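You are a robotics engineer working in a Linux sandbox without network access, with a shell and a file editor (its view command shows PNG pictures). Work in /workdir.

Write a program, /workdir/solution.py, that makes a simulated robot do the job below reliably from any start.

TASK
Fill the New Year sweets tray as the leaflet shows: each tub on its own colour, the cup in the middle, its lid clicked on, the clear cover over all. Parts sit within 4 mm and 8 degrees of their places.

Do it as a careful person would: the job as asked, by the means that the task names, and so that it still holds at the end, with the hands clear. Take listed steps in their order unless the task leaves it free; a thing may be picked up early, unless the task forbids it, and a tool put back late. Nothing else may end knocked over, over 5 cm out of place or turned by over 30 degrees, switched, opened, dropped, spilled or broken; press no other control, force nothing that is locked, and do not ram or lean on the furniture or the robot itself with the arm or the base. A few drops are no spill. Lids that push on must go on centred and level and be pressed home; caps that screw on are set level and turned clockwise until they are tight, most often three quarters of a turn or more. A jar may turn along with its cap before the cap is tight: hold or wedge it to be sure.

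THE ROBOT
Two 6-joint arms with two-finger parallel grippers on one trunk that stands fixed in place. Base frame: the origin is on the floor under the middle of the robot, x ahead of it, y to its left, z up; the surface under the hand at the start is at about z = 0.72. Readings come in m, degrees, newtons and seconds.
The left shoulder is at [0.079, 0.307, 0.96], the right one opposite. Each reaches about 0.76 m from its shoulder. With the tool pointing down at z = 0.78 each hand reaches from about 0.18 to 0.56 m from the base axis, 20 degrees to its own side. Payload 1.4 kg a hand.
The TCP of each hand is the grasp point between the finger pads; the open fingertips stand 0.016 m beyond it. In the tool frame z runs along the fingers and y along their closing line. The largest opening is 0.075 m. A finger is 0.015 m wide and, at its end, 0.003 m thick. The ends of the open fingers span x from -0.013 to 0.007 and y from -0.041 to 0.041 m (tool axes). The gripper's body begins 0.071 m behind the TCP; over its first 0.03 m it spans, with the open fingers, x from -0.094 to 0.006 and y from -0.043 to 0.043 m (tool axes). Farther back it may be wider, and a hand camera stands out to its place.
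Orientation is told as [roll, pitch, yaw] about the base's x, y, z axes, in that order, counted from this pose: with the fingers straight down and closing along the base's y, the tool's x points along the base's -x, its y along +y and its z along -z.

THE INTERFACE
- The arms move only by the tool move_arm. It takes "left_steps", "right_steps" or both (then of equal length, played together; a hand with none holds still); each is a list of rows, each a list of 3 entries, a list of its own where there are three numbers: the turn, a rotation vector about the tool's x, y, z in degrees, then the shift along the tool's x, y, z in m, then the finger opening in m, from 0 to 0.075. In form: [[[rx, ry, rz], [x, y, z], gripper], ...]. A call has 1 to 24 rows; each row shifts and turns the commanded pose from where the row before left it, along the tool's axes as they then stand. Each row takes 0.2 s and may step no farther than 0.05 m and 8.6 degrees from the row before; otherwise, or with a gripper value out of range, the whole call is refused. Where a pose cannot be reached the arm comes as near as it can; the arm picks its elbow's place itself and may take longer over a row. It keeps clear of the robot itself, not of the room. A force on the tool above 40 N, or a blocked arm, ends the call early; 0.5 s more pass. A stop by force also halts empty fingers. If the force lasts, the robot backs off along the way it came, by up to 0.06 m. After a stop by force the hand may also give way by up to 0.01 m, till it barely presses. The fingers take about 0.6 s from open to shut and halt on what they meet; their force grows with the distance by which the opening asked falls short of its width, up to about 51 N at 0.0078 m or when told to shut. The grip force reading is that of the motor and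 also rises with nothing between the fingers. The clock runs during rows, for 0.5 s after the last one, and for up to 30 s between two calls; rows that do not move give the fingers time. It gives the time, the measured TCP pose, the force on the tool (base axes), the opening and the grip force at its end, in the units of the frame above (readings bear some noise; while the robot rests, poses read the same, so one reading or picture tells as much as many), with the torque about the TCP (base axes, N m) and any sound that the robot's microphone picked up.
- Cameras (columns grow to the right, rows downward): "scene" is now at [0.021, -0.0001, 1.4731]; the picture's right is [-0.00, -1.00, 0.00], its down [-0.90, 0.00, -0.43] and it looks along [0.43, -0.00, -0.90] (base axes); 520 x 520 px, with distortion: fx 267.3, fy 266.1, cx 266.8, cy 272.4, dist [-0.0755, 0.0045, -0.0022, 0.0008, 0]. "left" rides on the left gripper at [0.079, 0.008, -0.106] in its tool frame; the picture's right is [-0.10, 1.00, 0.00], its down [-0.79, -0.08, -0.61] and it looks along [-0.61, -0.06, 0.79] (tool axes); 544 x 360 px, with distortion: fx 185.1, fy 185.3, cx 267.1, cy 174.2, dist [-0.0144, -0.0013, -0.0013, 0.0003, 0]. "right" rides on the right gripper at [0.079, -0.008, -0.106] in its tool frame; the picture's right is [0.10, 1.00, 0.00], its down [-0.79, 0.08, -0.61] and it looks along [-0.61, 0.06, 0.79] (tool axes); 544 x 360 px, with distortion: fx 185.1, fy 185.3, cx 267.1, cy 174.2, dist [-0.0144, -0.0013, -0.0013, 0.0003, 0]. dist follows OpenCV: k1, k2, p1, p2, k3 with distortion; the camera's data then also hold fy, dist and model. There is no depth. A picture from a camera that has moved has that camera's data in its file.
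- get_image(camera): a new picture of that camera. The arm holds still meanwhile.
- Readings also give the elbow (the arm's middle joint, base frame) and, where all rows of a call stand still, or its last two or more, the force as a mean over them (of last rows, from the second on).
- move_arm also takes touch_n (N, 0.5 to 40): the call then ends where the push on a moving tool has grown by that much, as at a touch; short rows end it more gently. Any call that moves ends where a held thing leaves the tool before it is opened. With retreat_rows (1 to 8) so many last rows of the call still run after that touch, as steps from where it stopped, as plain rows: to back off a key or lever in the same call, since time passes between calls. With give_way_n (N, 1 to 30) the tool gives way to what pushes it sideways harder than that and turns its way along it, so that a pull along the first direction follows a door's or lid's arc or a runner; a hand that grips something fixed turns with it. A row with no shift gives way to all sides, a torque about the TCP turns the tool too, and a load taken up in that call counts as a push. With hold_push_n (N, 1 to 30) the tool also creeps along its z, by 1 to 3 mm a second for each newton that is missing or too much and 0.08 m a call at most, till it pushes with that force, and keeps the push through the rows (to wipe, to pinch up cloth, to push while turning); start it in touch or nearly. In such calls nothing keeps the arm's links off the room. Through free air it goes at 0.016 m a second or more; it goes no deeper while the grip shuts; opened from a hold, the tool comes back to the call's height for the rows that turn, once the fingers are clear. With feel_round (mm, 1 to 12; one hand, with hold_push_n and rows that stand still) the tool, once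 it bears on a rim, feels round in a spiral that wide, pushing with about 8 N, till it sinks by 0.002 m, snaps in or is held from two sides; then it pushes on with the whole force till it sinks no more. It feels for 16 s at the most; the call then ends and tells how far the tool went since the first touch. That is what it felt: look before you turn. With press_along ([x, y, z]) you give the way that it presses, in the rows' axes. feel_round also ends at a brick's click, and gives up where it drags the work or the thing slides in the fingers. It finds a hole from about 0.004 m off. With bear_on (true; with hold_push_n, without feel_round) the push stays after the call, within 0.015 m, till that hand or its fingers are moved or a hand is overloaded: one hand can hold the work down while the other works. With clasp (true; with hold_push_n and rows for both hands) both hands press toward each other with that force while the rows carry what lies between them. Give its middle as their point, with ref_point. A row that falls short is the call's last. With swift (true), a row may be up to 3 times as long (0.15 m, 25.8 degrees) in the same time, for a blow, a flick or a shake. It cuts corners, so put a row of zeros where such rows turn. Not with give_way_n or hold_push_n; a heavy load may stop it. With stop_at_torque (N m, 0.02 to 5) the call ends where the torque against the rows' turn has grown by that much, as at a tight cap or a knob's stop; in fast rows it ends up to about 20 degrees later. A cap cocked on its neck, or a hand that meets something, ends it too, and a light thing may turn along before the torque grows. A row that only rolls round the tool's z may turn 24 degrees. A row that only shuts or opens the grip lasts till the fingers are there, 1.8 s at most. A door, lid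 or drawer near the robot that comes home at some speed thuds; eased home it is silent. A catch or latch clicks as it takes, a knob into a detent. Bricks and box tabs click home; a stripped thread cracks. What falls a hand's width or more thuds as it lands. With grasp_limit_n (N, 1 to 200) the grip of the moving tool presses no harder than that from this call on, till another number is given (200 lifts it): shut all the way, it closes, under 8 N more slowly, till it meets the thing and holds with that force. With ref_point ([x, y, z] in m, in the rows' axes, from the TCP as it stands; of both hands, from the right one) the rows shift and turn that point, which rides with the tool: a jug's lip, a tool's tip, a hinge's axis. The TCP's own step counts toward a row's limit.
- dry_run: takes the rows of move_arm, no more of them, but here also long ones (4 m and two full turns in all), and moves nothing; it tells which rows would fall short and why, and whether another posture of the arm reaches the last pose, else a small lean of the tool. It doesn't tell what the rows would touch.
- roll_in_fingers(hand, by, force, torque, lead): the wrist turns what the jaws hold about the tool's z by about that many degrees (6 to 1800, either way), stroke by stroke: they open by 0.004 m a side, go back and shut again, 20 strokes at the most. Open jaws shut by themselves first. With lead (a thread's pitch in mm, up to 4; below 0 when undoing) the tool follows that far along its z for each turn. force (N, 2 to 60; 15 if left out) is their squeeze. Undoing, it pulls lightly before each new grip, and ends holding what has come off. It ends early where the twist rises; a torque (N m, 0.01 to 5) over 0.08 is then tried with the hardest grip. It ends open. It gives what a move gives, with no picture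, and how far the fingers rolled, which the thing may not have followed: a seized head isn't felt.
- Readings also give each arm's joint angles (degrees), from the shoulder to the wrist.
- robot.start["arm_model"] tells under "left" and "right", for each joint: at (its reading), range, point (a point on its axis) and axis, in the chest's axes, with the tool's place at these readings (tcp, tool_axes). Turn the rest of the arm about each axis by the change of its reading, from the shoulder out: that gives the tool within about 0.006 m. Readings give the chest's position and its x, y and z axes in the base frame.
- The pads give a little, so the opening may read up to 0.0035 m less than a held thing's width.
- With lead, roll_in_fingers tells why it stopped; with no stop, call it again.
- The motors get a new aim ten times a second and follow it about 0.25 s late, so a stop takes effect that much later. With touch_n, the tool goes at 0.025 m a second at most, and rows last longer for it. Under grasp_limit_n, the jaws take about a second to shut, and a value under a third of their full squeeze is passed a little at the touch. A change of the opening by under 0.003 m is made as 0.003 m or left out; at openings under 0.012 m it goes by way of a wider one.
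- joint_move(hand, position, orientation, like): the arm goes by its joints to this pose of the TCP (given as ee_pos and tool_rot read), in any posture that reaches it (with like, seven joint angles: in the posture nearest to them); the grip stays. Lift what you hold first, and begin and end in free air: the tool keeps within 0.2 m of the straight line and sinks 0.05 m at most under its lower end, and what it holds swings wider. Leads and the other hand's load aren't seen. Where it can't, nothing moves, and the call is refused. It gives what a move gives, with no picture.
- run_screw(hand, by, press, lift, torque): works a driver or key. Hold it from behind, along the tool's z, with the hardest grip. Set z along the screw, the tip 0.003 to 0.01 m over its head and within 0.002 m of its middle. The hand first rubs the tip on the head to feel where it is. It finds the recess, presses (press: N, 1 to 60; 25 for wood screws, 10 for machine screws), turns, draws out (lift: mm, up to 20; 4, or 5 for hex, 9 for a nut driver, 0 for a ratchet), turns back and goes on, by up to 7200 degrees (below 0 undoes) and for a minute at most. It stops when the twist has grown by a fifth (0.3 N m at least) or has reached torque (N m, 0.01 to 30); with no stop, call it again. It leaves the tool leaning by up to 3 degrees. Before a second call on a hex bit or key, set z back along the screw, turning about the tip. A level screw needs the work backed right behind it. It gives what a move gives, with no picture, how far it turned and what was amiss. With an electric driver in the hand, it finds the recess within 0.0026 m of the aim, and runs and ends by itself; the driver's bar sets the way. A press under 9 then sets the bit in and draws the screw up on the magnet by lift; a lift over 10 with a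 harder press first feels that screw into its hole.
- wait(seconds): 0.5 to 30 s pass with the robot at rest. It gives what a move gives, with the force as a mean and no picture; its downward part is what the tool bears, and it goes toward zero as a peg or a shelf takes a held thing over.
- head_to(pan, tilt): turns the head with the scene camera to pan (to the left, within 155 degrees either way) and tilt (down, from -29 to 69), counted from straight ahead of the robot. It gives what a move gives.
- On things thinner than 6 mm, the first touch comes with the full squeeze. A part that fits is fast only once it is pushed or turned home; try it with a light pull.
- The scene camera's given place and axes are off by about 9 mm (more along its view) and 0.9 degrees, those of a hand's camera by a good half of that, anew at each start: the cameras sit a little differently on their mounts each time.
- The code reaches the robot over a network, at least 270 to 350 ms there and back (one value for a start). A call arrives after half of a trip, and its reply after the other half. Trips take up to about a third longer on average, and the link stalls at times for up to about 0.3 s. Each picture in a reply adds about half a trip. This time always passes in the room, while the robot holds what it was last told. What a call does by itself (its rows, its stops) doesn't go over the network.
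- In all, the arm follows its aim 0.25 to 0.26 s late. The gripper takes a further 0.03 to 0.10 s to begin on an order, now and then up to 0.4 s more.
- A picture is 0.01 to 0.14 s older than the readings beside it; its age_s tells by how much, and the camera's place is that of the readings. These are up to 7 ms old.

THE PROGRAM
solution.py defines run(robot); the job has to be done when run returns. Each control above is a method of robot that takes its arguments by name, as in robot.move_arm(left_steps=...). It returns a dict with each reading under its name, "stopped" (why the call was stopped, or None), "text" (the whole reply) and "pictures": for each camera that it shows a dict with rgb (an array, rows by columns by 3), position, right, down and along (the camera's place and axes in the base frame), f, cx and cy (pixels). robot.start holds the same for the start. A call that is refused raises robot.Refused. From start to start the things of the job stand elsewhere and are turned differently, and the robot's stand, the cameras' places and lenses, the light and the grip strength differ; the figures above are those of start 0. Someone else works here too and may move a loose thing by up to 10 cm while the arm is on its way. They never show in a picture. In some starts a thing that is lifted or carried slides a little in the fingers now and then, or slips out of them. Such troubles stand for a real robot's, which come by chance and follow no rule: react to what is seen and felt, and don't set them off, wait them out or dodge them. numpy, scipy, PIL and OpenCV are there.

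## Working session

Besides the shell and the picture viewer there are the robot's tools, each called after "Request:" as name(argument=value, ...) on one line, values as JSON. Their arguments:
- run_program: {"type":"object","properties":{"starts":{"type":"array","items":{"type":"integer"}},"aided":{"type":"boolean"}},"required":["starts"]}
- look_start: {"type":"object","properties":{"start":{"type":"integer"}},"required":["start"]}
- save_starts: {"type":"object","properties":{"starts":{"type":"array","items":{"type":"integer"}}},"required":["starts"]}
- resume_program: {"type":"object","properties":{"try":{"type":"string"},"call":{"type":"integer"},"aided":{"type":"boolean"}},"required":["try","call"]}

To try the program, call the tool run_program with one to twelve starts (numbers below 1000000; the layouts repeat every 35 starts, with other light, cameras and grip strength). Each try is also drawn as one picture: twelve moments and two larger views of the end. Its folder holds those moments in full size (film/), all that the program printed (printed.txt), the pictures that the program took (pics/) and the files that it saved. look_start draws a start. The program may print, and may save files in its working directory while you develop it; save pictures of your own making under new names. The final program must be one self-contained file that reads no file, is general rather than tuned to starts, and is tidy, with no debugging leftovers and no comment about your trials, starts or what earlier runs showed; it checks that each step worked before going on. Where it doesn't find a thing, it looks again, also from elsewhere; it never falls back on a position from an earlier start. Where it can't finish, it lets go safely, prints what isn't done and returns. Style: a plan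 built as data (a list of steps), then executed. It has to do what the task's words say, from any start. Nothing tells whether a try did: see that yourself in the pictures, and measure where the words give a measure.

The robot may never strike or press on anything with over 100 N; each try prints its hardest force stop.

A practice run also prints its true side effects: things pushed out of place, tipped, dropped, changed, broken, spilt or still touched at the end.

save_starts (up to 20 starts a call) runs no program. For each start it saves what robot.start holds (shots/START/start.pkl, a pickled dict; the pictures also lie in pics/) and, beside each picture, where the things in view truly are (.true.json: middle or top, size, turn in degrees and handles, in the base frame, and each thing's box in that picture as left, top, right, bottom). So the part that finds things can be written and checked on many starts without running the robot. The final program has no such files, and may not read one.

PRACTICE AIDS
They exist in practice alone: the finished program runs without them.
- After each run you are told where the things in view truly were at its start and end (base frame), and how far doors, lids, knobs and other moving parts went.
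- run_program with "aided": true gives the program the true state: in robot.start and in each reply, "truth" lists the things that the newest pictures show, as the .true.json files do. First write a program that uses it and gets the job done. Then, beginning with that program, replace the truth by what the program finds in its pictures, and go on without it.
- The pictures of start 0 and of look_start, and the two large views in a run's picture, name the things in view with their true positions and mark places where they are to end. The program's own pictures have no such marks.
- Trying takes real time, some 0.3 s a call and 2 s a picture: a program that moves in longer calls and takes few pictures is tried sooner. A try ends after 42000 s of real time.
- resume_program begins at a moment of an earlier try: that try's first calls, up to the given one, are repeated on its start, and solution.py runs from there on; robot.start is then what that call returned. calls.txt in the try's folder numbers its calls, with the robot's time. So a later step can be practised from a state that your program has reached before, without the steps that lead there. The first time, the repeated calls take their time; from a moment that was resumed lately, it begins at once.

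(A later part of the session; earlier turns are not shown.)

View /workdir/v/a.png

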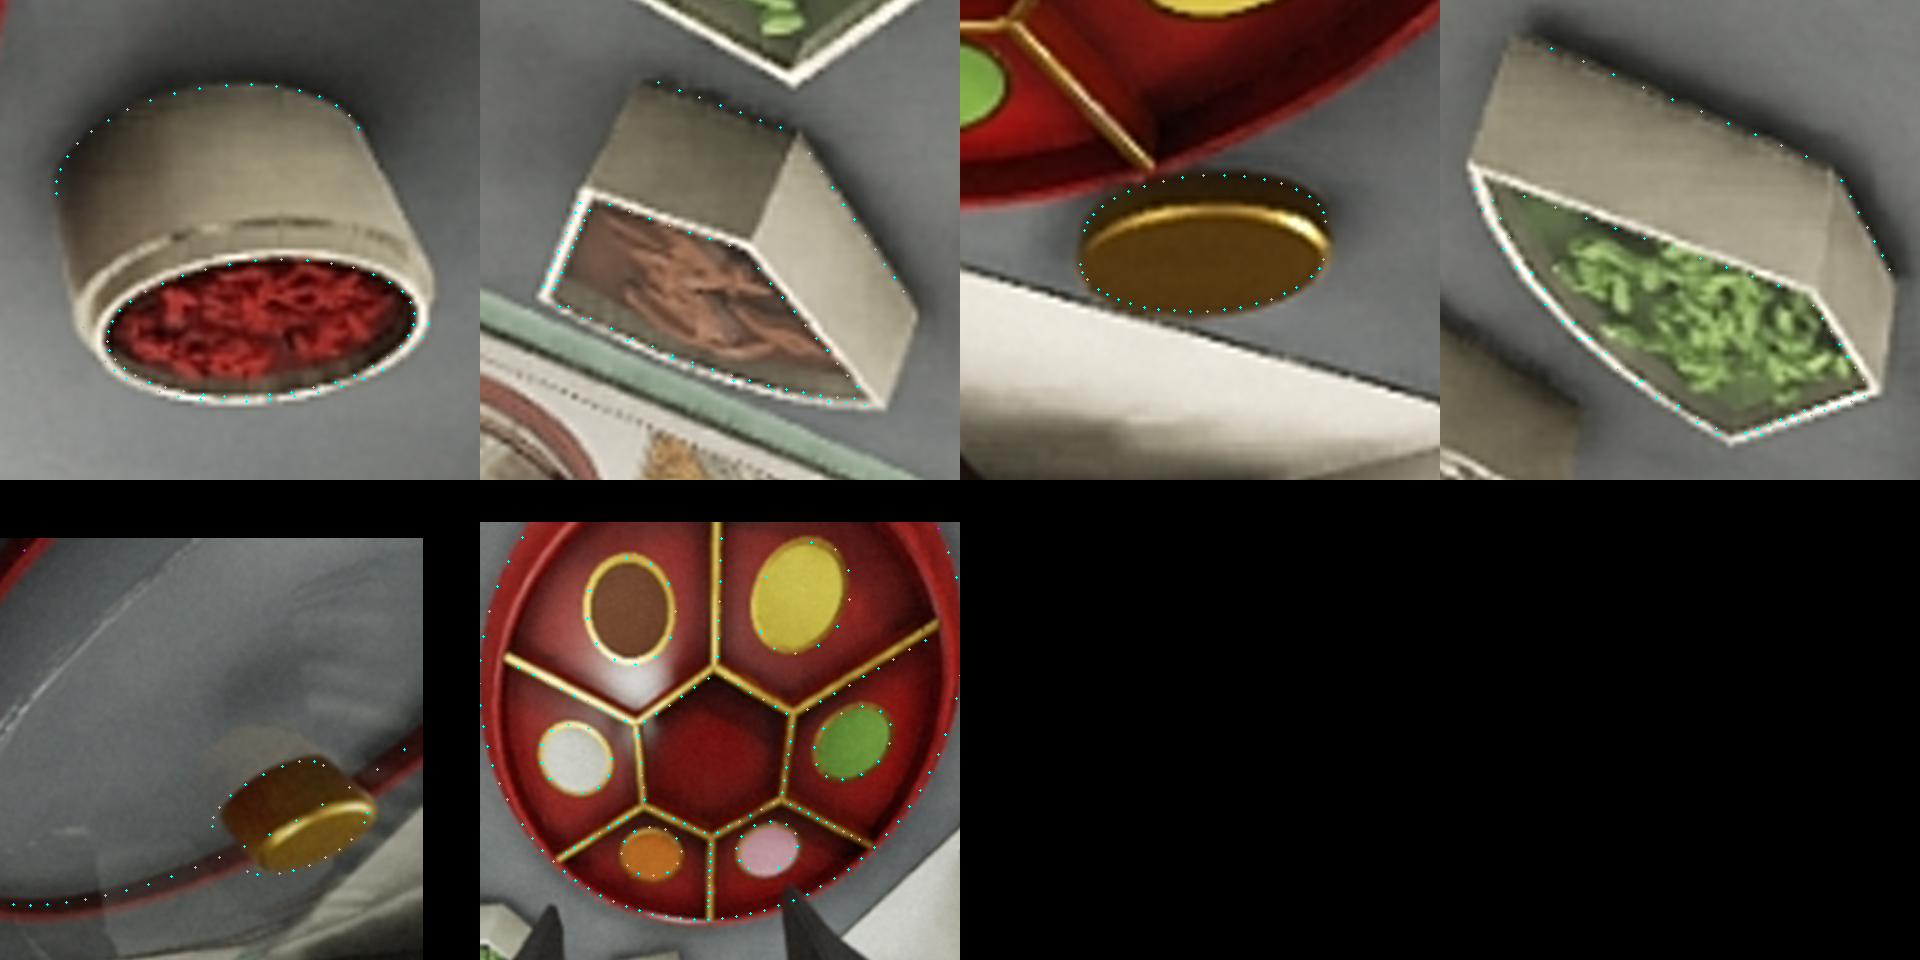

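```bash
cd /workdir && ls -la . src runs && cat src/a_geometry.py src/b_vision.py
```

```text
.:
total 128
drwxr-xr-x  9 agent agent  4096 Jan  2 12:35 .
drwxr-xr-x 22 root  root   4096 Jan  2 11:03 ..
drwxr-xr-x  2 agent agent  4096 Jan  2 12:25 __pycache__
-rw-r--r--  1 agent agent   801 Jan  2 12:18 cal1.py
-rw-r--r--  1 agent agent 11553 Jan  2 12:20 cal2.pkl
-rw-r--r--  1 agent agent  4143 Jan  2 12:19 cal2.py
-rw-r--r--  1 agent agent  2061 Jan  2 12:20 cal3.py
-rw-r--r--  1 agent agent  2227 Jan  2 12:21 cal4.py
-rw-r--r--  1 agent agent  1269 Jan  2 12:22 cal5.py
-rw-r--r--  1 agent agent  9194 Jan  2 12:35 cams1.pkl
-rw-r--r--  1 agent agent  1797 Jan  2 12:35 dev.py
-rw-r--r--  1 agent agent  2952 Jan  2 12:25 explib.py
-rw-r--r--  1 agent agent  1328 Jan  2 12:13 feas.py
-rw-r--r--  1 agent agent  2469 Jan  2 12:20 kin.py
-rw-r--r--  1 agent agent   686 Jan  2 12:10 mont.py
drwxr-xr-x  2 agent agent  4096 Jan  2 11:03 pics
drwxr-xr-x  7 agent agent  4096 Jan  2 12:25 runs
drwxr-xr-x 37 agent agent  4096 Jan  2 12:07 shots
-rw-r--r--  1 agent agent  4505 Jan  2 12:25 solution.py
drwxr-xr-x  2 agent agent  4096 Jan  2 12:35 src
drwxr-xr-x  3 agent agent  4096 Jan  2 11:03 start0
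-rw-r--r--  1 agent agent   945 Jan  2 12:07 summ.py
-rw-r--r--  1 agent agent  1187 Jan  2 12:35 t1.py
drwxr-xr-x  2 agent agent  4096 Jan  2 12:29 v
-rw-r--r--  1 agent agent  1547 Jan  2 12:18 vis0.py

runs:
total 28
drwxr-xr-x 7 agent agent 4096 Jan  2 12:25 .
drwxr-xr-x 9 agent agent 4096 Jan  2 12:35 ..
drwxr-xr-x 3 agent agent 4096 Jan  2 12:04 002_start1
drwxr-xr-x 4 agent agent 4096 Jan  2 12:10 004_start0
drwxr-xr-x 4 agent agent 4096 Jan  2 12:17 005_start1
drwxr-xr-x 4 agent agent 4096 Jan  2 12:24 006_start1
drwxr-xr-x 4 agent agent 4096 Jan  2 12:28 007_start1

src:
total 24
drwxr-xr-x 2 agent agent 4096 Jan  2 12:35 .
drwxr-xr-x 9 agent agent 4096 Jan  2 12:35 ..
-rw-r--r-- 1 agent agent 7617 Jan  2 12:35 a_geometry.py
-rw-r--r-- 1 agent agent 7361 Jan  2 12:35 b_vision.py
"""Fill the New Year sweets tray: six tubs, the cup, its lid and the clear cover.

The head camera finds the things roughly. Each arm then calibrates itself on the tray and on its
own fingers, and its hand camera measures each thing before it is gripped, while it is held and
after it is set down. Poses are 4 x 4 matrices in the base frame; units are m, degrees and N.
"""
from dataclasses import dataclass, field
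from itertools import product

import cv2
import numpy as np
from scipy import ndimage
from scipy.optimize import least_squares, linear_sum_assignment
from scipy.spatial import ConvexHull
from scipy.spatial.transform import Rotation


class Trouble(Exception):
    """A step did not go as planned; the executor looks again and tries anew."""


# ---------------------------------------------------------------- poses

def shift(x=0.0, y=0.0, z=0.0):
    """Pure translations; the arguments broadcast."""
    xyz = np.stack(np.broadcast_arrays(x, y, z), -1)
    pose = np.tile(np.eye(4), xyz.shape[:-1] + (1, 1))
    pose[..., :3, 3] = xyz
    return pose


def turn(axis, degrees):
    """Pure rotations about x, y or z."""
    angle = np.radians(degrees)
    i, j = {"x": (1, 2), "y": (2, 0), "z": (0, 1)}[axis]
    pose = np.tile(np.eye(4), np.shape(angle) + (1, 1))
    pose[..., i, i] = pose[..., j, j] = np.cos(angle)
    pose[..., j, i], pose[..., i, j] = np.sin(angle), -np.sin(angle)
    return pose


def standing(x, y, z, yaw=0.0):
    return shift(x, y, z) @ turn("z", yaw)


def nudged(pose, change):
    """The pose shifted by change[:3] and turned about its origin by the rotation vector change[3:]."""
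    new = pose.copy()
    new[:3, :3] = Rotation.from_rotvec(change[3:], degrees=True).as_matrix() @ pose[:3, :3]
    new[:3, 3] += change[:3]
    return new


def difference(new, old):
    """The change for which nudged(old, change) is new."""
    spin = Rotation.from_matrix(new[:3, :3] @ old[:3, :3].T).as_rotvec(degrees=True)
    return np.r_[new[:3, 3] - old[:3, 3], spin]


def carried(pose, points):
    return points @ np.swapaxes(pose[..., :3, :3], -1, -2) + pose[..., None, :3, 3]


def yaw_of(pose):
    return np.degrees(np.arctan2(pose[..., 1, 0], pose[..., 0, 0]))


def tilt_of(pose):
    return np.degrees(np.arccos(np.clip(pose[..., 2, 2], -1, 1)))


def wrapped(degrees, period=360):
    return (degrees + period / 2) % period - period / 2


def heading(degrees):
    angle = np.radians(degrees)
    return np.stack([np.cos(angle), np.sin(angle), np.zeros_like(angle)], -1)


def unit(vectors):
    return vectors / np.maximum(np.linalg.norm(vectors, axis=-1, keepdims=True), 1e-12)


def span(low, high, step):
    return np.arange(low, high + step / 2, step)


inverse, norm = np.linalg.inv, np.linalg.norm
UP = np.array([0.0, 0.0, 1.0])


# ---------------------------------------------------------------- the things

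TABLE = 0.72
TRAY_FLOOR, TRAY_TOP = 0.007, 0.019
SPOT_DISTANCE, SEAT_DISTANCE = 0.061, 0.0604
LID_SEAT = 0.040


@dataclass
class Edge:
    """Points on a line that a picture shows as a step (inner side higher) or a ridge in a channel."""
    channel: str
    points: np.ndarray
    outward: np.ndarray
    ridge: float = 0.0
    along: np.ndarray = None

    def __post_init__(self):
        if self.along is None:
            self.along = np.cross(UP, self.outward)


@dataclass
class Shape:
    """A thing's form in its own frame, whose origin is the middle of its foot."""
    outline: Edge
    profile: list
    lines: list
    solids: list
    height: float
    radius: float
    width: float
    is_round: bool = True
    planes: list = field(init=False)

    def __post_init__(self):
        self.planes = [planes_around(points) for points in self.solids]

    def edges(self, eye):
        """The lines, and the silhouette as seen from eye, which is given in the thing's frame."""
        rim, steps = self.outline, np.array(self.profile)
        sight = eye[..., None, :] - rim.points - UP * steps[:, 1].mean()
        slope = -(sight * rim.outward).sum(-1) / np.maximum(sight[..., 2], 0.005)
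        grow, z = np.moveaxis(steps[np.argmax(steps[:, 0] + slope[..., None] * steps[:, 1], -1)], -1, 0)
        points = rim.points + grow[..., None] * rim.outward + z[..., None] * UP
        return [Edge(rim.channel, points, rim.outward)] + self.lines


def planes_around(points):
    return np.unique(ConvexHull(points).equations.round(6), axis=0)


def circle(channel, radius, z=0.0, count=40, middle=0.0, ridge=0.0):
    outward = heading(np.arange(count) * 360 / count)
    return Edge(channel, middle + radius * outward + z * UP, outward, ridge)


def between(start, end, count, margin=0.1):
    return start + np.linspace(margin, 1 - margin, count)[:, None] * (np.array(end) - start)


def joined(edges):
    parts = [np.concatenate([getattr(edge, name) for edge in edges]) for name in ("points", "outward", "along")]
    return Edge(edges[0].channel, parts[0], parts[1], edges[0].ridge, parts[2])


def straight(channel, start, end, count, ridge=0.0):
    outward = np.cross(unit(end - start), UP)
    return Edge(channel, between(start, end, count), np.tile(outward, (count, 1)), ridge)


def prism(points, low, high):
    return np.vstack([points + low * UP, points + high * UP])


def drum(radius, low, high, count=24):
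    return prism(circle("", radius, count=count).points, low, high)


def wedge(inset, z=0.0):
    """A tub's outline and its corners; x points from the flat side to the curved one."""
    radius, flat, gap = 0.0874 - inset, 0.0334 + inset, 0.0025 + inset
    half_angle = 30 - np.degrees(np.arcsin(gap / radius))
    half_flat = (flat / 2 - gap) / np.cos(np.radians(30))
    apex = np.array([-SEAT_DISTANCE, 0, z])
    arc = apex + radius * heading(np.linspace(-half_angle, half_angle, 9))
    left, right = apex + [flat, half_flat, 0], apex + [flat, -half_flat, 0]
    outward = heading(np.linspace(-half_angle, half_angle, 16) * 0.9)
    outline = joined([Edge("light", apex + radius * outward, outward), straight("light", arc[-1], left, 10),
                      straight("light", left, right, 7), straight("light", right, arc[0], 10)])
    return outline, np.vstack([arc, left, right])


def tray_lines():
    corners = heading(np.arange(7) * 60.0)
    top = 0.0184 * UP
    ribs = [straight("gold", top + 0.0357 * a, top + end, count, ridge=0.003)
            for a, b in zip(corners, corners[1:]) for end, count in ((0.0357 * b, 6), (0.089 * a, 9))]
    spots = [circle("green", 0.016, TRAY_FLOOR, 12, SPOT_DISTANCE * heading(30.0 + 60 * k)) for k in range(6)]
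    return [joined(ribs), joined(spots)]


TRAY = Shape(circle("red", 0.0995, count=72), [(0, 0.004), (0, TRAY_FLOOR), (-0.0065, TRAY_TOP)], tray_lines(),
             [drum(0.0995, 0, TRAY_FLOOR, 36), drum(0.0935, 0, TRAY_TOP, 36)], TRAY_TOP, 0.0995, 0.199)
TUB = Shape(wedge(0)[0], [(0, 0.001), (0, 0.034)], [wedge(0.002, 0.034)[0]],
            [prism(wedge(0)[1], 0, 0.034)], 0.034, 0.045, 0.054, is_round=False)
CUP = Shape(circle("light", 0.028), [(0, 0.001), (0, 0.039), (-0.002, 0.046)], [circle("light", 0.024, 0.046)],
            [drum(0.028, 0, 0.046)], 0.046, 0.028, 0.056)
LID = Shape(circle("gold", 0.0285), [(0, 0.001), (0, 0.0095), (-0.0015, 0.011)], [],
            [drum(0.0285, 0, 0.011)], 0.011, 0.0285, 0.057)
COVER = Shape(circle("gold", 0.013, count=20), [(0, 0.057), (0, 0.076), (-0.002, 0.078)],
              [circle("red", 0.096, 0.004, 72, ridge=0.007)],
              [drum(0.097, 0, 0.057, 36), drum(0.013, 0.057, 0.078)], 0.078, 0.097, 0.026)
for open_top in (TUB, CUP):
    open_top.lines[0].channel = "dark"


# ---------------------------------------------------------------- seeing

class View:
    """A picture, the pose of its camera, and the channels in which edges are sought."""

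    def __init__(self, picture, correct=None):
        self.lens = picture
        self.pose = shift(*picture["position"])
        axes = np.array([picture["right"], picture["down"], picture["along"]]).T
        self.pose[:3, :3] = Rotation.from_matrix(axes).as_matrix()
        if correct:
            self.pose = correct(self.pose)
        rgb = cv2.GaussianBlur(picture["rgb"].astype(np.float32), (0, 0), 0.6)
        self.colour = np.log(rgb + 12)
        red, green, blue = np.moveaxis(self.colour, -1, 0)
        light = np.sqrt((rgb[..., 1] + rgb[..., 2]) / 2 + 6) / 4.5
        self.channels = {"light": light, "dark": -light, "green": np.sqrt(rgb[..., 1] + 6) / 4.5,
                         "red": red - green, "gold": green - blue}
        self.blockers = []

    @property
    def eye(self):
        return self.pose[:3, 3]

    def pixels(self, points):
        local = (points - self.eye) @ self.pose[:3, :3]
        depth = np.maximum(local[..., 2], 1e-3)
        x, y = np.clip(local[..., 0] / depth, -2, 2), np.clip(local[..., 1] / depth, -2, 2)
        k1, k2, p1, p2, k3 = self.lens["dist"]
        rr = x * x + y * y
        radial = 1 + rr * (k1 + rr * (k2 + rr * k3))
        u = x * radial + 2 * p1 * x * y + p2 * (rr + 2 * x * x)
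        v = y * radial + 2 * p2 * x * y + p1 * (rr + 2 * y * y)
        return np.stack([self.lens["f"] * u + self.lens["cx"], self.lens["fy"] * v + self.lens["cy"]], -1)

    def shows(self, points, blockers=()):
        """Which points lie in the picture with nothing in front of them."""
        pixels = self.pixels(points)
        seen = ((pixels > 4) & (pixels < np.array(self.colour.shape[1::-1]) - 5)).all(-1)
        for planes in [*self.blockers, *blockers]:
            start = planes[:, :3] @ self.eye + planes[:, 3] - 0.001
            rate = (points - self.eye) @ planes[:, :3].T
            cross = -start / np.where(np.abs(rate) < 1e-9, 1e-9, rate)
            enter, leave = np.where(rate < 0, cross, 0).max(-1), np.where(rate >= 0, cross, 1).min(-1)
            seen &= enter >= np.minimum(leave, 1)
        return seen

    def colours(self, points):
        pixels = self.pixels(points)
        return np.stack([sample(self.colour[..., k], pixels) for k in range(3)], -1)

    def traced(self, edge, poses):
        """An edge's points in the base frame, their pixels, outward normals there and pixels per m."""
        points = carried(poses, edge.points)
        axes = np.swapaxes(poses[..., :3, :3], -1, -2)
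        pixels = self.pixels(points)
        along = unit(self.pixels(points + 1e-4 * edge.along @ axes) - pixels)
        normal = along[..., ::-1] * [1, -1]
        scale = ((self.pixels(points + 1e-4 * edge.outward @ axes) - pixels) * normal).sum(-1) / 1e-4
        return points, pixels, normal * np.sign(scale)[..., None], np.abs(scale)

    def contrast(self, edge, pixels, normal, points, slack=0.0):
        """How strongly the picture shows that kind of edge at these pixels."""
        channel = self.channels[edge.channel]
        if not edge.ridge:
            reach = normal * (1.0 + slack)
            return sample(channel, pixels - reach) - sample(channel, pixels + reach)
        width = edge.ridge * self.lens["f"] / norm(points - self.eye, axis=-1)
        reach = normal * (np.maximum(0.8 * width, 1.8) + slack)[..., None]
        sides = sample(channel, pixels - reach), sample(channel, pixels + reach)
        return sample(channel, pixels) - 0.3 * np.maximum(*sides) - 0.35 * (sides[0] + sides[1])


def sample(image, pixels):
    return ndimage.map_coordinates(image, [pixels[..., 1], pixels[..., 0]], order=1, mode="nearest")


def scores(view, shape, poses, blockers=(), slack=0.0):
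    """For each pose, how well the picture shows the shape's edges there: about 0 to 1."""
    results = []
    for batch in np.array_split(poses, len(poses) // 2000 + 1):
        total, count, most = 0.0, 0.0, 0
        for edge in shape.edges(carried(inverse(batch), view.eye[None])[:, 0]):
            points, pixels, normal, _ = view.traced(edge, batch)
            seen = view.shows(points, blockers)
            total = total + (np.tanh(view.contrast(edge, pixels, normal, points, slack) / 0.25) * seen).sum(-1)
            count, most = count + seen.sum(-1), most + seen.shape[-1]
        results.append(total / np.maximum(count, 0.3 * most))
    return np.concatenate(results)


def search(view, shape, pose, reach, step, yaws=(0,), blockers=()):
    """The best of the poses within reach of this one on its level."""
    dx, dy, yaw = np.array(list(product(span(-reach, reach, step), span(-reach, reach, step), yaws))).T
    poses = shift(dx, dy) @ shift(*pose[:3, 3]) @ turn("z", yaw) @ shift(*-pose[:3, 3]) @ pose
    slack = 0.4 * step * view.lens["f"] / norm(pose[:3, 3] - view.eye)
    return poses[np.argmax(scores(view, shape, poses, blockers, slack))]


def edge_hits(view, shape, pose, reach, blockers):
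    """Per visible model point: its place on the thing, and the nearest edge's pixel, normal and weight."""
    offsets = span(-reach, reach, 0.25)
    hits = []
    for edge in shape.edges(carried(inverse(pose), view.eye[None])[0]):
        points, pixels, normal, _ = view.traced(edge, pose)
        track = pixels[:, None] + offsets[:, None] * normal[:, None]
        response = view.contrast(edge, track, normal[:, None], points[:, None])
        peak = np.zeros(response.shape, bool)
        peak[:, 1:-1] = (response[:, 1:-1] >= response[:, :-2]) & (response[:, 1:-1] > response[:, 2:])
        merit = np.where(peak, np.clip(response, 0, 0.6), 0) * np.exp(-0.5 * (offsets / (0.7 * reach)) ** 2)
        rows, best = np.arange(len(points)), merit.argmax(1)
        weight = np.where(peak[rows, best], np.clip((response[rows, best] - 0.05) / 0.15, 0, 1), 0)
        seen = view.shows(points, blockers)
        hits.append([edge.points[seen], track[rows, best][seen], normal[seen], weight[seen]])
    return [np.concatenate(column) for column in zip(*hits)]


def fit(view, shape, pose, spread, blockers=(), reaches=(5, 3, 2, 2), prior=None):
    """Move the shape onto its edges; spread says how far each of the six freedoms may stray from the prior.

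    Returns the pose and the share of the visible edges that agree with it.
    """
    spread, prior = np.array(spread), pose if prior is None else prior
    change = difference(pose, prior) / spread
    for reach in reaches:
        points, targets, normal, weight = edge_hits(view, shape, pose, reach, blockers)
        if weight.sum() < 8:
            return pose, 0.0

        def misses(trial):
            return ((view.pixels(carried(nudged(prior, trial * spread), points)) - targets) * normal).sum(-1)

        for _ in range(4):
            miss = misses(change)
            slope = np.stack([(misses(change + 1e-3 * axis) - miss) / 1e-3 for axis in np.eye(6)], 1)
            trust = weight / (1 + (miss / (0.3 * reach)) ** 2) / 0.8 ** 2
            change = change - np.linalg.solve(slope.T * trust @ slope + np.eye(6), slope.T @ (trust * miss) + change)
        pose = nudged(prior, change * spread)
    return pose, float(((np.abs(misses(change)) < 1.0) * weight).sum() / max(len(weight), 25))
```

```bash
cd /workdir && cat kin.py explib.py dev.py t1.py cal2.py
```

```text
import numpy as np, json, pickle
from scipy.spatial.transform import Rotation as Rot
R0=np.diag([-1.,1,-1])
SIDE={'left':1,'right':-1}
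def Rz(a): return Rot.from_euler('z',a,degrees=True).as_matrix()
def Ry(a): return Rot.from_euler('y',a,degrees=True).as_matrix()
def Rx(a): return Rot.from_euler('x',a,degrees=True).as_matrix()
def toolR(yaw,lean=0,cant=0): return Rz(yaw)@Rx(cant)@Ry(-lean)@R0
L1,L2,OFF,L3,L4,LX=0.264,0.2523,13.77,0.074,0.166,0.045
def ik(h,p,R):
    W=p-L4*R[:,2]-LX*R[:,0]
    d=W-np.array([0.06,0.3*SIDE[h],0.96]); az=np.arctan2(d[1],d[0])
    e=np.array([np.cos(az),np.sin(az),0]); n=np.array([-np.sin(az),np.cos(az),0])
    z=R[:,2]; lat=z@n; u=z-lat*n; u/=np.linalg.norm(u)
    pitch=np.degrees(np.arctan2(u@e,u[2]))%360
    a=d@e-0.02-L3*(u@e); b=d[2]-L3*u[2]; D=np.hypot(a,b)
    c=np.clip((D*D-L1*L1-L2*L2)/(2*L1*L2),-1,1); el=np.arccos(c)
    j2=np.degrees(np.arctan2(a,b)-np.arctan2(L2*np.sin(el),L1+L2*np.cos(el)))
    j4=np.degrees(el)+OFF; j5=pitch-j2-j4
    ax=np.cross(n,u)
    j7=np.degrees(np.arctan2(R[:,1]@ax,R[:,0]@ax))
    s=-SIDE[h]
    return np.array([s*np.degrees(az),j2,j4,j5,90-s*np.degrees(np.arcsin(lat)),-s*j7]),D
def truth(s):
    T={}
    for c in ['scene','left','right']:
        for t in json.load(open(f'/workdir/shots/{s}/pics/000_{c}.true.json'))['things']: T[t['name']]=t
    return T
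if __name__=='__main__':
    for s in range(0,35,3):
        d=pickle.load(open(f'shots/{s}/start.pkl','rb'))
        print(s,[(c,p['rgb'].shape[:2],p['f'],p['fy'],p['cx'],p['cy'],p['dist'][:2].tolist()) for c,p in d['pictures'].items() if c!='left'])
        if s<7:
          for h in SIDE:
            R=Rot.from_euler('xyz',d[h+'_tool_rot'],degrees=True).as_matrix()@R0
            p=np.array(d[h+'_ee_pos']);pc=d['pictures'][h]
            print('  ',np.round(ik(h,p,R)[0],1),d[h+'_joint angles'],np.round(R.T@(pc['position']-p),4),np.round(R.T@pc['along'],3))
def fk(h,q):
    s=-SIDE[h]; q=np.array(q,float)
    if len(q)==7: q=q[[0,1,3,4,5,6]]
    A=Rz(s*q[0]); P=[np.array([0.06,0.3*SIDE[h],0.96])]; AX=[np.array([0,0,s*1.])]
    p=P[0]+A@[0.02,0,0]; P.append(p); AX.append(A[:,1]); A=A@Ry(q[1])
    p=p+A@[0,0,L1]; P.append(p); AX.append(A[:,1]); A=A@Ry(q[2])
    p=p+A@Ry(-OFF)@[0,0,L2]; P.append(p); AX.append(A[:,1]); A=A@Ry(q[3])
    p=p+A@[0,0,L3]; P.append(p); AX.append(s*A[:,0]); A=A@Rx(s*(q[4]-90))
    P.append(p); AX.append(s*A[:,2]); A=A@Rz(s*q[5])
    return p+A@[LX,0,L4],A,np.array(P),np.array(AX)
import numpy as np, os, sys, pickle
sys.path.insert(0,'/workdir')
from kin import *
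def pose(r,h):
    return np.array(r[h+'_ee_pos']), Rot.from_euler('xyz',r[h+'_tool_rot'],degrees=True).as_matrix()@R0
class Arm:
    def __init__(s,robot,h):
        s.robot=robot;s.h=h;s.r=robot.start;s.p,s.R=pose(s.r,h);s.g=s.r[h+'_opening'];s.g=min(s.g,0.075)
    def go(s,p,R=None,g=None,step=0.03,ang=7,hold=0,**kw):
        p=np.array(p,float);R=s.R if R is None else R
        if g is not None: s.g=g
        rv=Rot.from_matrix(s.R.T@R).as_rotvec()
        n=int(max(1,np.ceil(np.linalg.norm(p-s.p)/step),np.ceil(np.degrees(np.linalg.norm(rv))/ang)))
        out=[];Q=s.R
        for i in range(n):
            out.append([np.degrees(rv/n).tolist(),(Q.T@(p-s.p)/n).tolist(),s.g]);Q=Q@Rot.from_rotvec(rv/n).as_matrix()
        out+=[[[0,0,0],[0,0,0],s.g]]*hold
        s.p,s.R=p,R
        for i in range(0,len(out),24):
            s.r=s.robot.move_arm(**{s.h+'_steps':out[i:i+24]},**kw)
            if s.r['stopped']:
                print('STOP',s.r['stopped']); s.p,s.R=pose(s.r,s.h); break
        return s.r
    def say(s,tag=''):
        h=s.h;r=s.r
        print(tag,'cmd',np.round(s.p,4),'at',r[h+'_ee_pos'],r[h+'_tool_rot'],'F',r[h+'_contact_force'],'g',r[h+'_opening'],r[h+'_grip_force'],{k:v for k,v in r.items() if 'sound' in k or 'heard' in k})
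LOG=[]
def snap(robot,cam,arm=None,tag=''):
    r=robot.get_image(camera=cam)
    LOG.append(dict(cam=cam,pic=r['pictures'][cam],truth=r.get('truth'),tag=tag,reading={k:v for k,v in arm.r.items() if k not in('pictures','truth','text')} if arm else None,cmd=(arm.p,arm.R) if arm else None))
    return r
def save(): pickle.dump(LOG,open('log.pkl','wb'))
def tr(r,name):
    for t in r['truth']:
        if name in t['name']: return t
OFFS={1:{'right':[-0.39,0.19,0.33,0.46,0.19,0.82],'left':[-0.48,0.88,-0.79,1.76,0.95,0.59]}}
def shift(h,p,R,q,off):
    a,A,_,_=fk(h,q); b,B,_,_=fk(h,np.array(q)+off); return p+b-a,B@A.T@R
class Arm2(Arm):
    off=np.zeros(6)
    def true(s):
        q=np.array(s.r[s.h+'_joint angles'])[[0,1,3,4,5,6]]; return shift(s.h,*pose(s.r,s.h),q,s.off)
    def to(s,p,R,settle=0,**kw):
        p=np.array(p,float)
        for i in range(settle+1):
            s.p,s.R=pose(s.r,s.h)
            a,A=shift(s.h,p,R,ik(s.h,p,R)[0],-s.off)
            s.go(a,A,**kw)
            t,T=s.true(); e=np.linalg.norm(t-p)
            x=[v for k,v in s.r.items() if 'reach' in k]
            if (settle and (i==settle or e<0.0006)) or x: print('   err',np.round((t-p)*1e3,1),np.round(np.degrees(Rot.from_matrix(T@R.T).as_rotvec()),1),x)
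            if e<0.0006 or s.r['stopped']: break
        return s.r
    def grip(s,g,n=None,hold=3):
        s.g=g; kw={} if n is None else dict(grasp_limit_n=n)
        s.r=s.robot.move_arm(**{s.h+'_steps':[[[0,0,0],[0,0,0],g]]*hold},**kw); s.say('grip')
def show(r,name):
    t=tr(r,name); print('   TRUE',name,t and (t['centre'],t['yaw'],t['tilt']))
import glob, json, pickle
for f in sorted(glob.glob('/workdir/src/*.py')): exec(compile(open(f).read(),f,'exec'))
from PIL import Image
NAMES={'pumpkin seed tub':'green','coconut ribbon tub':'pink','candied kumquat tub':'orange','lotus seed tub':'white','candied tamarind tub':'brown','candied ginger tub':'yellow','melon seed cup':'cup','gold cup lid':'lid','clear tray cover':'cover','lacquer sweets tray':'tray'}
def shape_of(n): return {'cup':CUP,'lid':LID,'cover':COVER,'tray':TRAY}.get(n,TUB)
def true_poses(things):
    return {NAMES[t['name']]:standing(t['centre'][0],t['centre'][1],t['centre'][2]-shape_of(NAMES[t['name']]).height/2,t['yaw']+(90 if 'lacq' in t['name'] else 0)) for t in things if t['name'] in NAMES}
def overlay(view,items,k=3,blockers=(),crop=None):
    im=cv2.resize(view.lens['rgb'],None,fx=k,fy=k,interpolation=cv2.INTER_CUBIC); al=[]
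    for shape,pose in items:
        for e in shape.edges(carried(inverse(pose),view.eye[None])[0]):
            P=carried(pose,e.points); s=view.shows(P,blockers)
            for u,ok in zip(view.pixels(P),s):
                if np.abs(u).max()<2000: cv2.circle(im,tuple(int(a) for a in np.round((u+.5)*k-.5)),1,(0,255,255) if ok else (255,0,255),-1); al.append(u)
    if crop:
        c=(np.clip(np.min(al,0),0,None)+np.clip(np.max(al,0),None,im.shape[1::-1]))/2*k; im=np.array(Image.fromarray(im).crop((int(c[0])-crop,int(c[1])-crop,int(c[0])+crop,int(c[1])+crop)))
    return im
def sheet(ims,cols,out='/workdir/v/a.png'):
    h=max(i.shape[0] for i in ims);w=max(i.shape[1] for i in ims); W=np.zeros((h*((len(ims)+cols-1)//cols),w*cols,3),np.uint8)
    for k,i in enumerate(ims): W[k//cols*h:k//cols*h+i.shape[0],k%cols*w:k%cols*w+i.shape[1]]=i
    Image.fromarray(W).save(out)
np.set_printoptions(suppress=True,linewidth=200)
from dev import *
L=pickle.load(open('runs/005_start1/log.pkl','rb')); out={}
for i,e in enumerate(L):
    if e['tag']!='tray': continue
    v=View(e['pic']); p=search(v,TRAY,standing(.46,.08,TABLE),0.03,0.003); p,q=fit(v,TRAY,p,[.02]*3+[3]*3,reaches=(8,5,3,2,2))
    v.pose=standing(.46,.08,TABLE)@inverse(p)@v.pose; out[i]=v.pose
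    if i%8==0: print(i,round(q,2),np.round(difference(p,standing(.46,.08,TABLE))*[1e3,1e3,1e3,1,1,1],1))
pickle.dump(out,open('cams1.pkl','wb'))
T=true_poses(L[0]['truth']); ims=[]; R={n:[] for n in T}
for i,P in out.items():
    v=View(L[i]['pic']); v.pose=P
    for n,p in T.items():
        c=v.pixels(p[:3,3])
        if n=='tray' or not(30<c[0]<514 and 30<c[1]<(135 if 120<c[0]<420 else 250)) or norm(v.eye-p[:3,3])>0.32: continue
        f,q=fit(v,shape_of(n),p,[.005,.005,.0003,.2,.2,3]); R[n].append(np.r_[difference(f,p)[[0,1,5]]*[1e3,1e3,1],q])
        if len(R[n])==2: ims.append(overlay(v,[(shape_of(n),f)],3 if n=='cover' else 5,crop=240))
for n,r in R.items():
    if r: print(n,len(r),np.round(np.mean(r,0),2),np.round(np.std(r,0),2))
v=View(L[45]['pic']);v.pose=out[45]; ims.append(overlay(v,[(TRAY,T['tray'])],2.4,crop=240))
sheet(ims,4)
from vis0 import *
L=pickle.load(open('runs/005_start1/log.pkl','rb'))
C=np.array([0.46,0.08,0.72])
def ring(r,z,n=90,c=(0,0)):
    a=np.linspace(0,2*np.pi,n,endpoint=False); return np.c_[c[0]+r*np.cos(a),c[1]+r*np.sin(a),np.full(n,z)], np.c_[-np.sin(a),np.cos(a),0*a]
def model(g):
    Rh,zr,Rs,rs,zf,zfl,Rw,zw=g
    X=[];T=[];K=[]
    for k in range(6):
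        a=np.radians(60*k);b=a+np.pi/3; u=np.array([np.cos(a),np.sin(a),0]);v=np.array([np.cos(b),np.sin(b),0])
        for t in np.linspace(0.044,0.084,12): X.append(u*t+[0,0,zr]);T.append(u);K.append(0)
        for t in np.linspace(0.15,0.85,8): X.append(Rh*(u+(v-u)*t)+[0,0,zr]);T.append(v-u);K.append(0)
        x,t=ring(rs,zf,24,Rs*np.array([np.cos(a+np.pi/6),np.sin(a+np.pi/6)]));X+=list(x);T+=list(t);K+=[1]*24
    for j,(r,z) in enumerate(((0.0995,0),(0.0995,zfl),(Rw,zw))):
        x,t=ring(r,z);X+=list(x);T+=list(t);K+=[2+j]*90
    return np.array(X)+C,np.array(T),np.array(K)
def measure(c,g,reach):
    X,T,K=model(g); uv=c.px(X); t=c.px(X+T*1e-4)-uv; t/=np.linalg.norm(t,axis=1)[:,None]; n=np.c_[-t[:,1],t[:,0]]
    out=c.px(X+np.cross(T,[0,0,1])*1e-4)-uv; n*=np.sign((out*n).sum(1))[:,None]
    ok=(uv>6).all(1)&(uv[:,0]<538)&(uv[:,1]<354)
    idx=np.where(K>=2)[0]; h=cv2.convexHull(uv[idx].astype(np.float32),returnPoints=False).ravel(); m=K<2; m[idx[h]]=True; ok&=m
    s=np.arange(-reach,reach+.01,0.25); P=uv[:,None]+s[None,:,None]*n[:,None]; N=n[:,None]
    ridge=samp(c.gold,P)-np.maximum(samp(c.gold,P+3*N),samp(c.gold,P-3*N))*0.3-0.35*(samp(c.gold,P+3*N)+samp(c.gold,P-3*N))
    step=samp(c.G,P-N)-samp(c.G,P+N); sil=samp(c.red,P-N)-samp(c.red,P+N)
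    resp=np.where((K==0)[:,None],ridge/12,np.where((K==1)[:,None],step/12,sil/12))
    j=resp.argmax(1); ok&=(resp.max(1)>1)&(j>0)&(j<len(s)-1)
    return ok,uv+s[j][:,None]*n,n
def apply(c,x): return Rot.from_rotvec(x[:3]).as_matrix()@c.R, c.p+x[3:]
def fitpose(c,g,reaches):
    for reach in reaches:
        ok,tg,n=measure(c,g,reach); X=model(g)[0]
        f=lambda x:((c.px(X[ok],*apply(c,x))-tg[ok])*n[ok]).sum(1)
        r=least_squares(f,np.zeros(6),loss='cauchy',f_scale=max(0.4,reach/5),x_scale=[1,1,1,.2,.2,.2]); c.R,c.p=apply(c,r.x)
    return ok.sum(),np.median(abs(r.fun))
g=np.array([0.036,0.012,0.06,0.0155,0.004,0.004,0.094,0.019])
cams=[]
for i,e in enumerate(L):
    if e['tag']!='tray': continue
    c=Cam(e['pic']); c.i=i; f=cv2.GaussianBlur(c.rgb.astype(np.float32),(0,0),0.7); c.gold=f[...,1]-f[...,2]; c.G=f[...,1]; c.red=f[...,0]-f[...,1]
    red=((f[...,0]>1.9*f[...,1])&(f[...,0]>1.9*f[...,2])&(f[...,0]>25)).astype(np.uint8)
    X,T,K=model(g); G=cv2.GaussianBlur(c.gold,(0,0),1.5); G-=cv2.GaussianBlur(G,(0,0),4)
    best=max(((samp(G,c.px(X[K==0]+[dx,dy,0])).sum(),dx,dy) for dx in np.arange(-.03,.03,.002) for dy in np.arange(-.03,.03,.002)))
    c.p=c.p-[best[1],best[2],0]
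    fitpose(c,g,(8,6,4,3)); cams.append(c)
for it in range(6):
    M=[measure(c,g,2.5) for c in cams]
    def f(x):
        X=model(x[:8])[0]
        return np.concatenate([((c.px(X[ok],*apply(c,x[8+6*k:14+6*k]))-tg[ok])*n[ok]).sum(1) for k,(c,(ok,tg,n)) in enumerate(zip(cams,M))])
    from scipy.sparse import lil_matrix
    S=lil_matrix((sum(m[0].sum() for m in M),8+6*len(cams)));o=0
    for k,m in enumerate(M): n=m[0].sum();S[o:o+n,:8]=1;S[o:o+n,8+6*k:14+6*k]=1;o+=n
    r=least_squares(f,np.r_[g,np.zeros(6*len(cams))],jac_sparsity=S,loss='cauchy',f_scale=0.5,x_scale='jac',max_nfev=25); g=r.x[:8]
    for k,c in enumerate(cams): c.R,c.p=apply(c,r.x[8+6*k:14+6*k])
    print(np.round(g*1000,2),np.median(abs(r.fun)))
res={}
for c in cams:
    n,m=fitpose(c,g,(4,2.5,2)); res[c.i]=(c.R,c.p,n,m)
    print(c.i,n,round(m,2),np.round((c.p-c.p0)*1000,1),np.round(np.degrees(Rot.from_matrix(c.R@c.R0.T).as_rotvec()),1))
pickle.dump((g,res),open('cal2.pkl','wb'))
ims=[]
for c in (cams[1],cams[2],cams[30]):
    im=cv2.resize(c.rgb,None,fx=3.5,fy=3.5,interpolation=cv2.INTER_CUBIC); uv=c.px(model(g)[0])
    for u in uv: cv2.circle(im,tuple(np.round((u+.5)*3.5-.5).astype(int)),1,(0,255,255),-1)
    x=int(uv[:,0].mean()*3.5); ims.append(im[:620,x-330:x+330])
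Image.fromarray(np.hstack(ims)).save('v/a.png')
```

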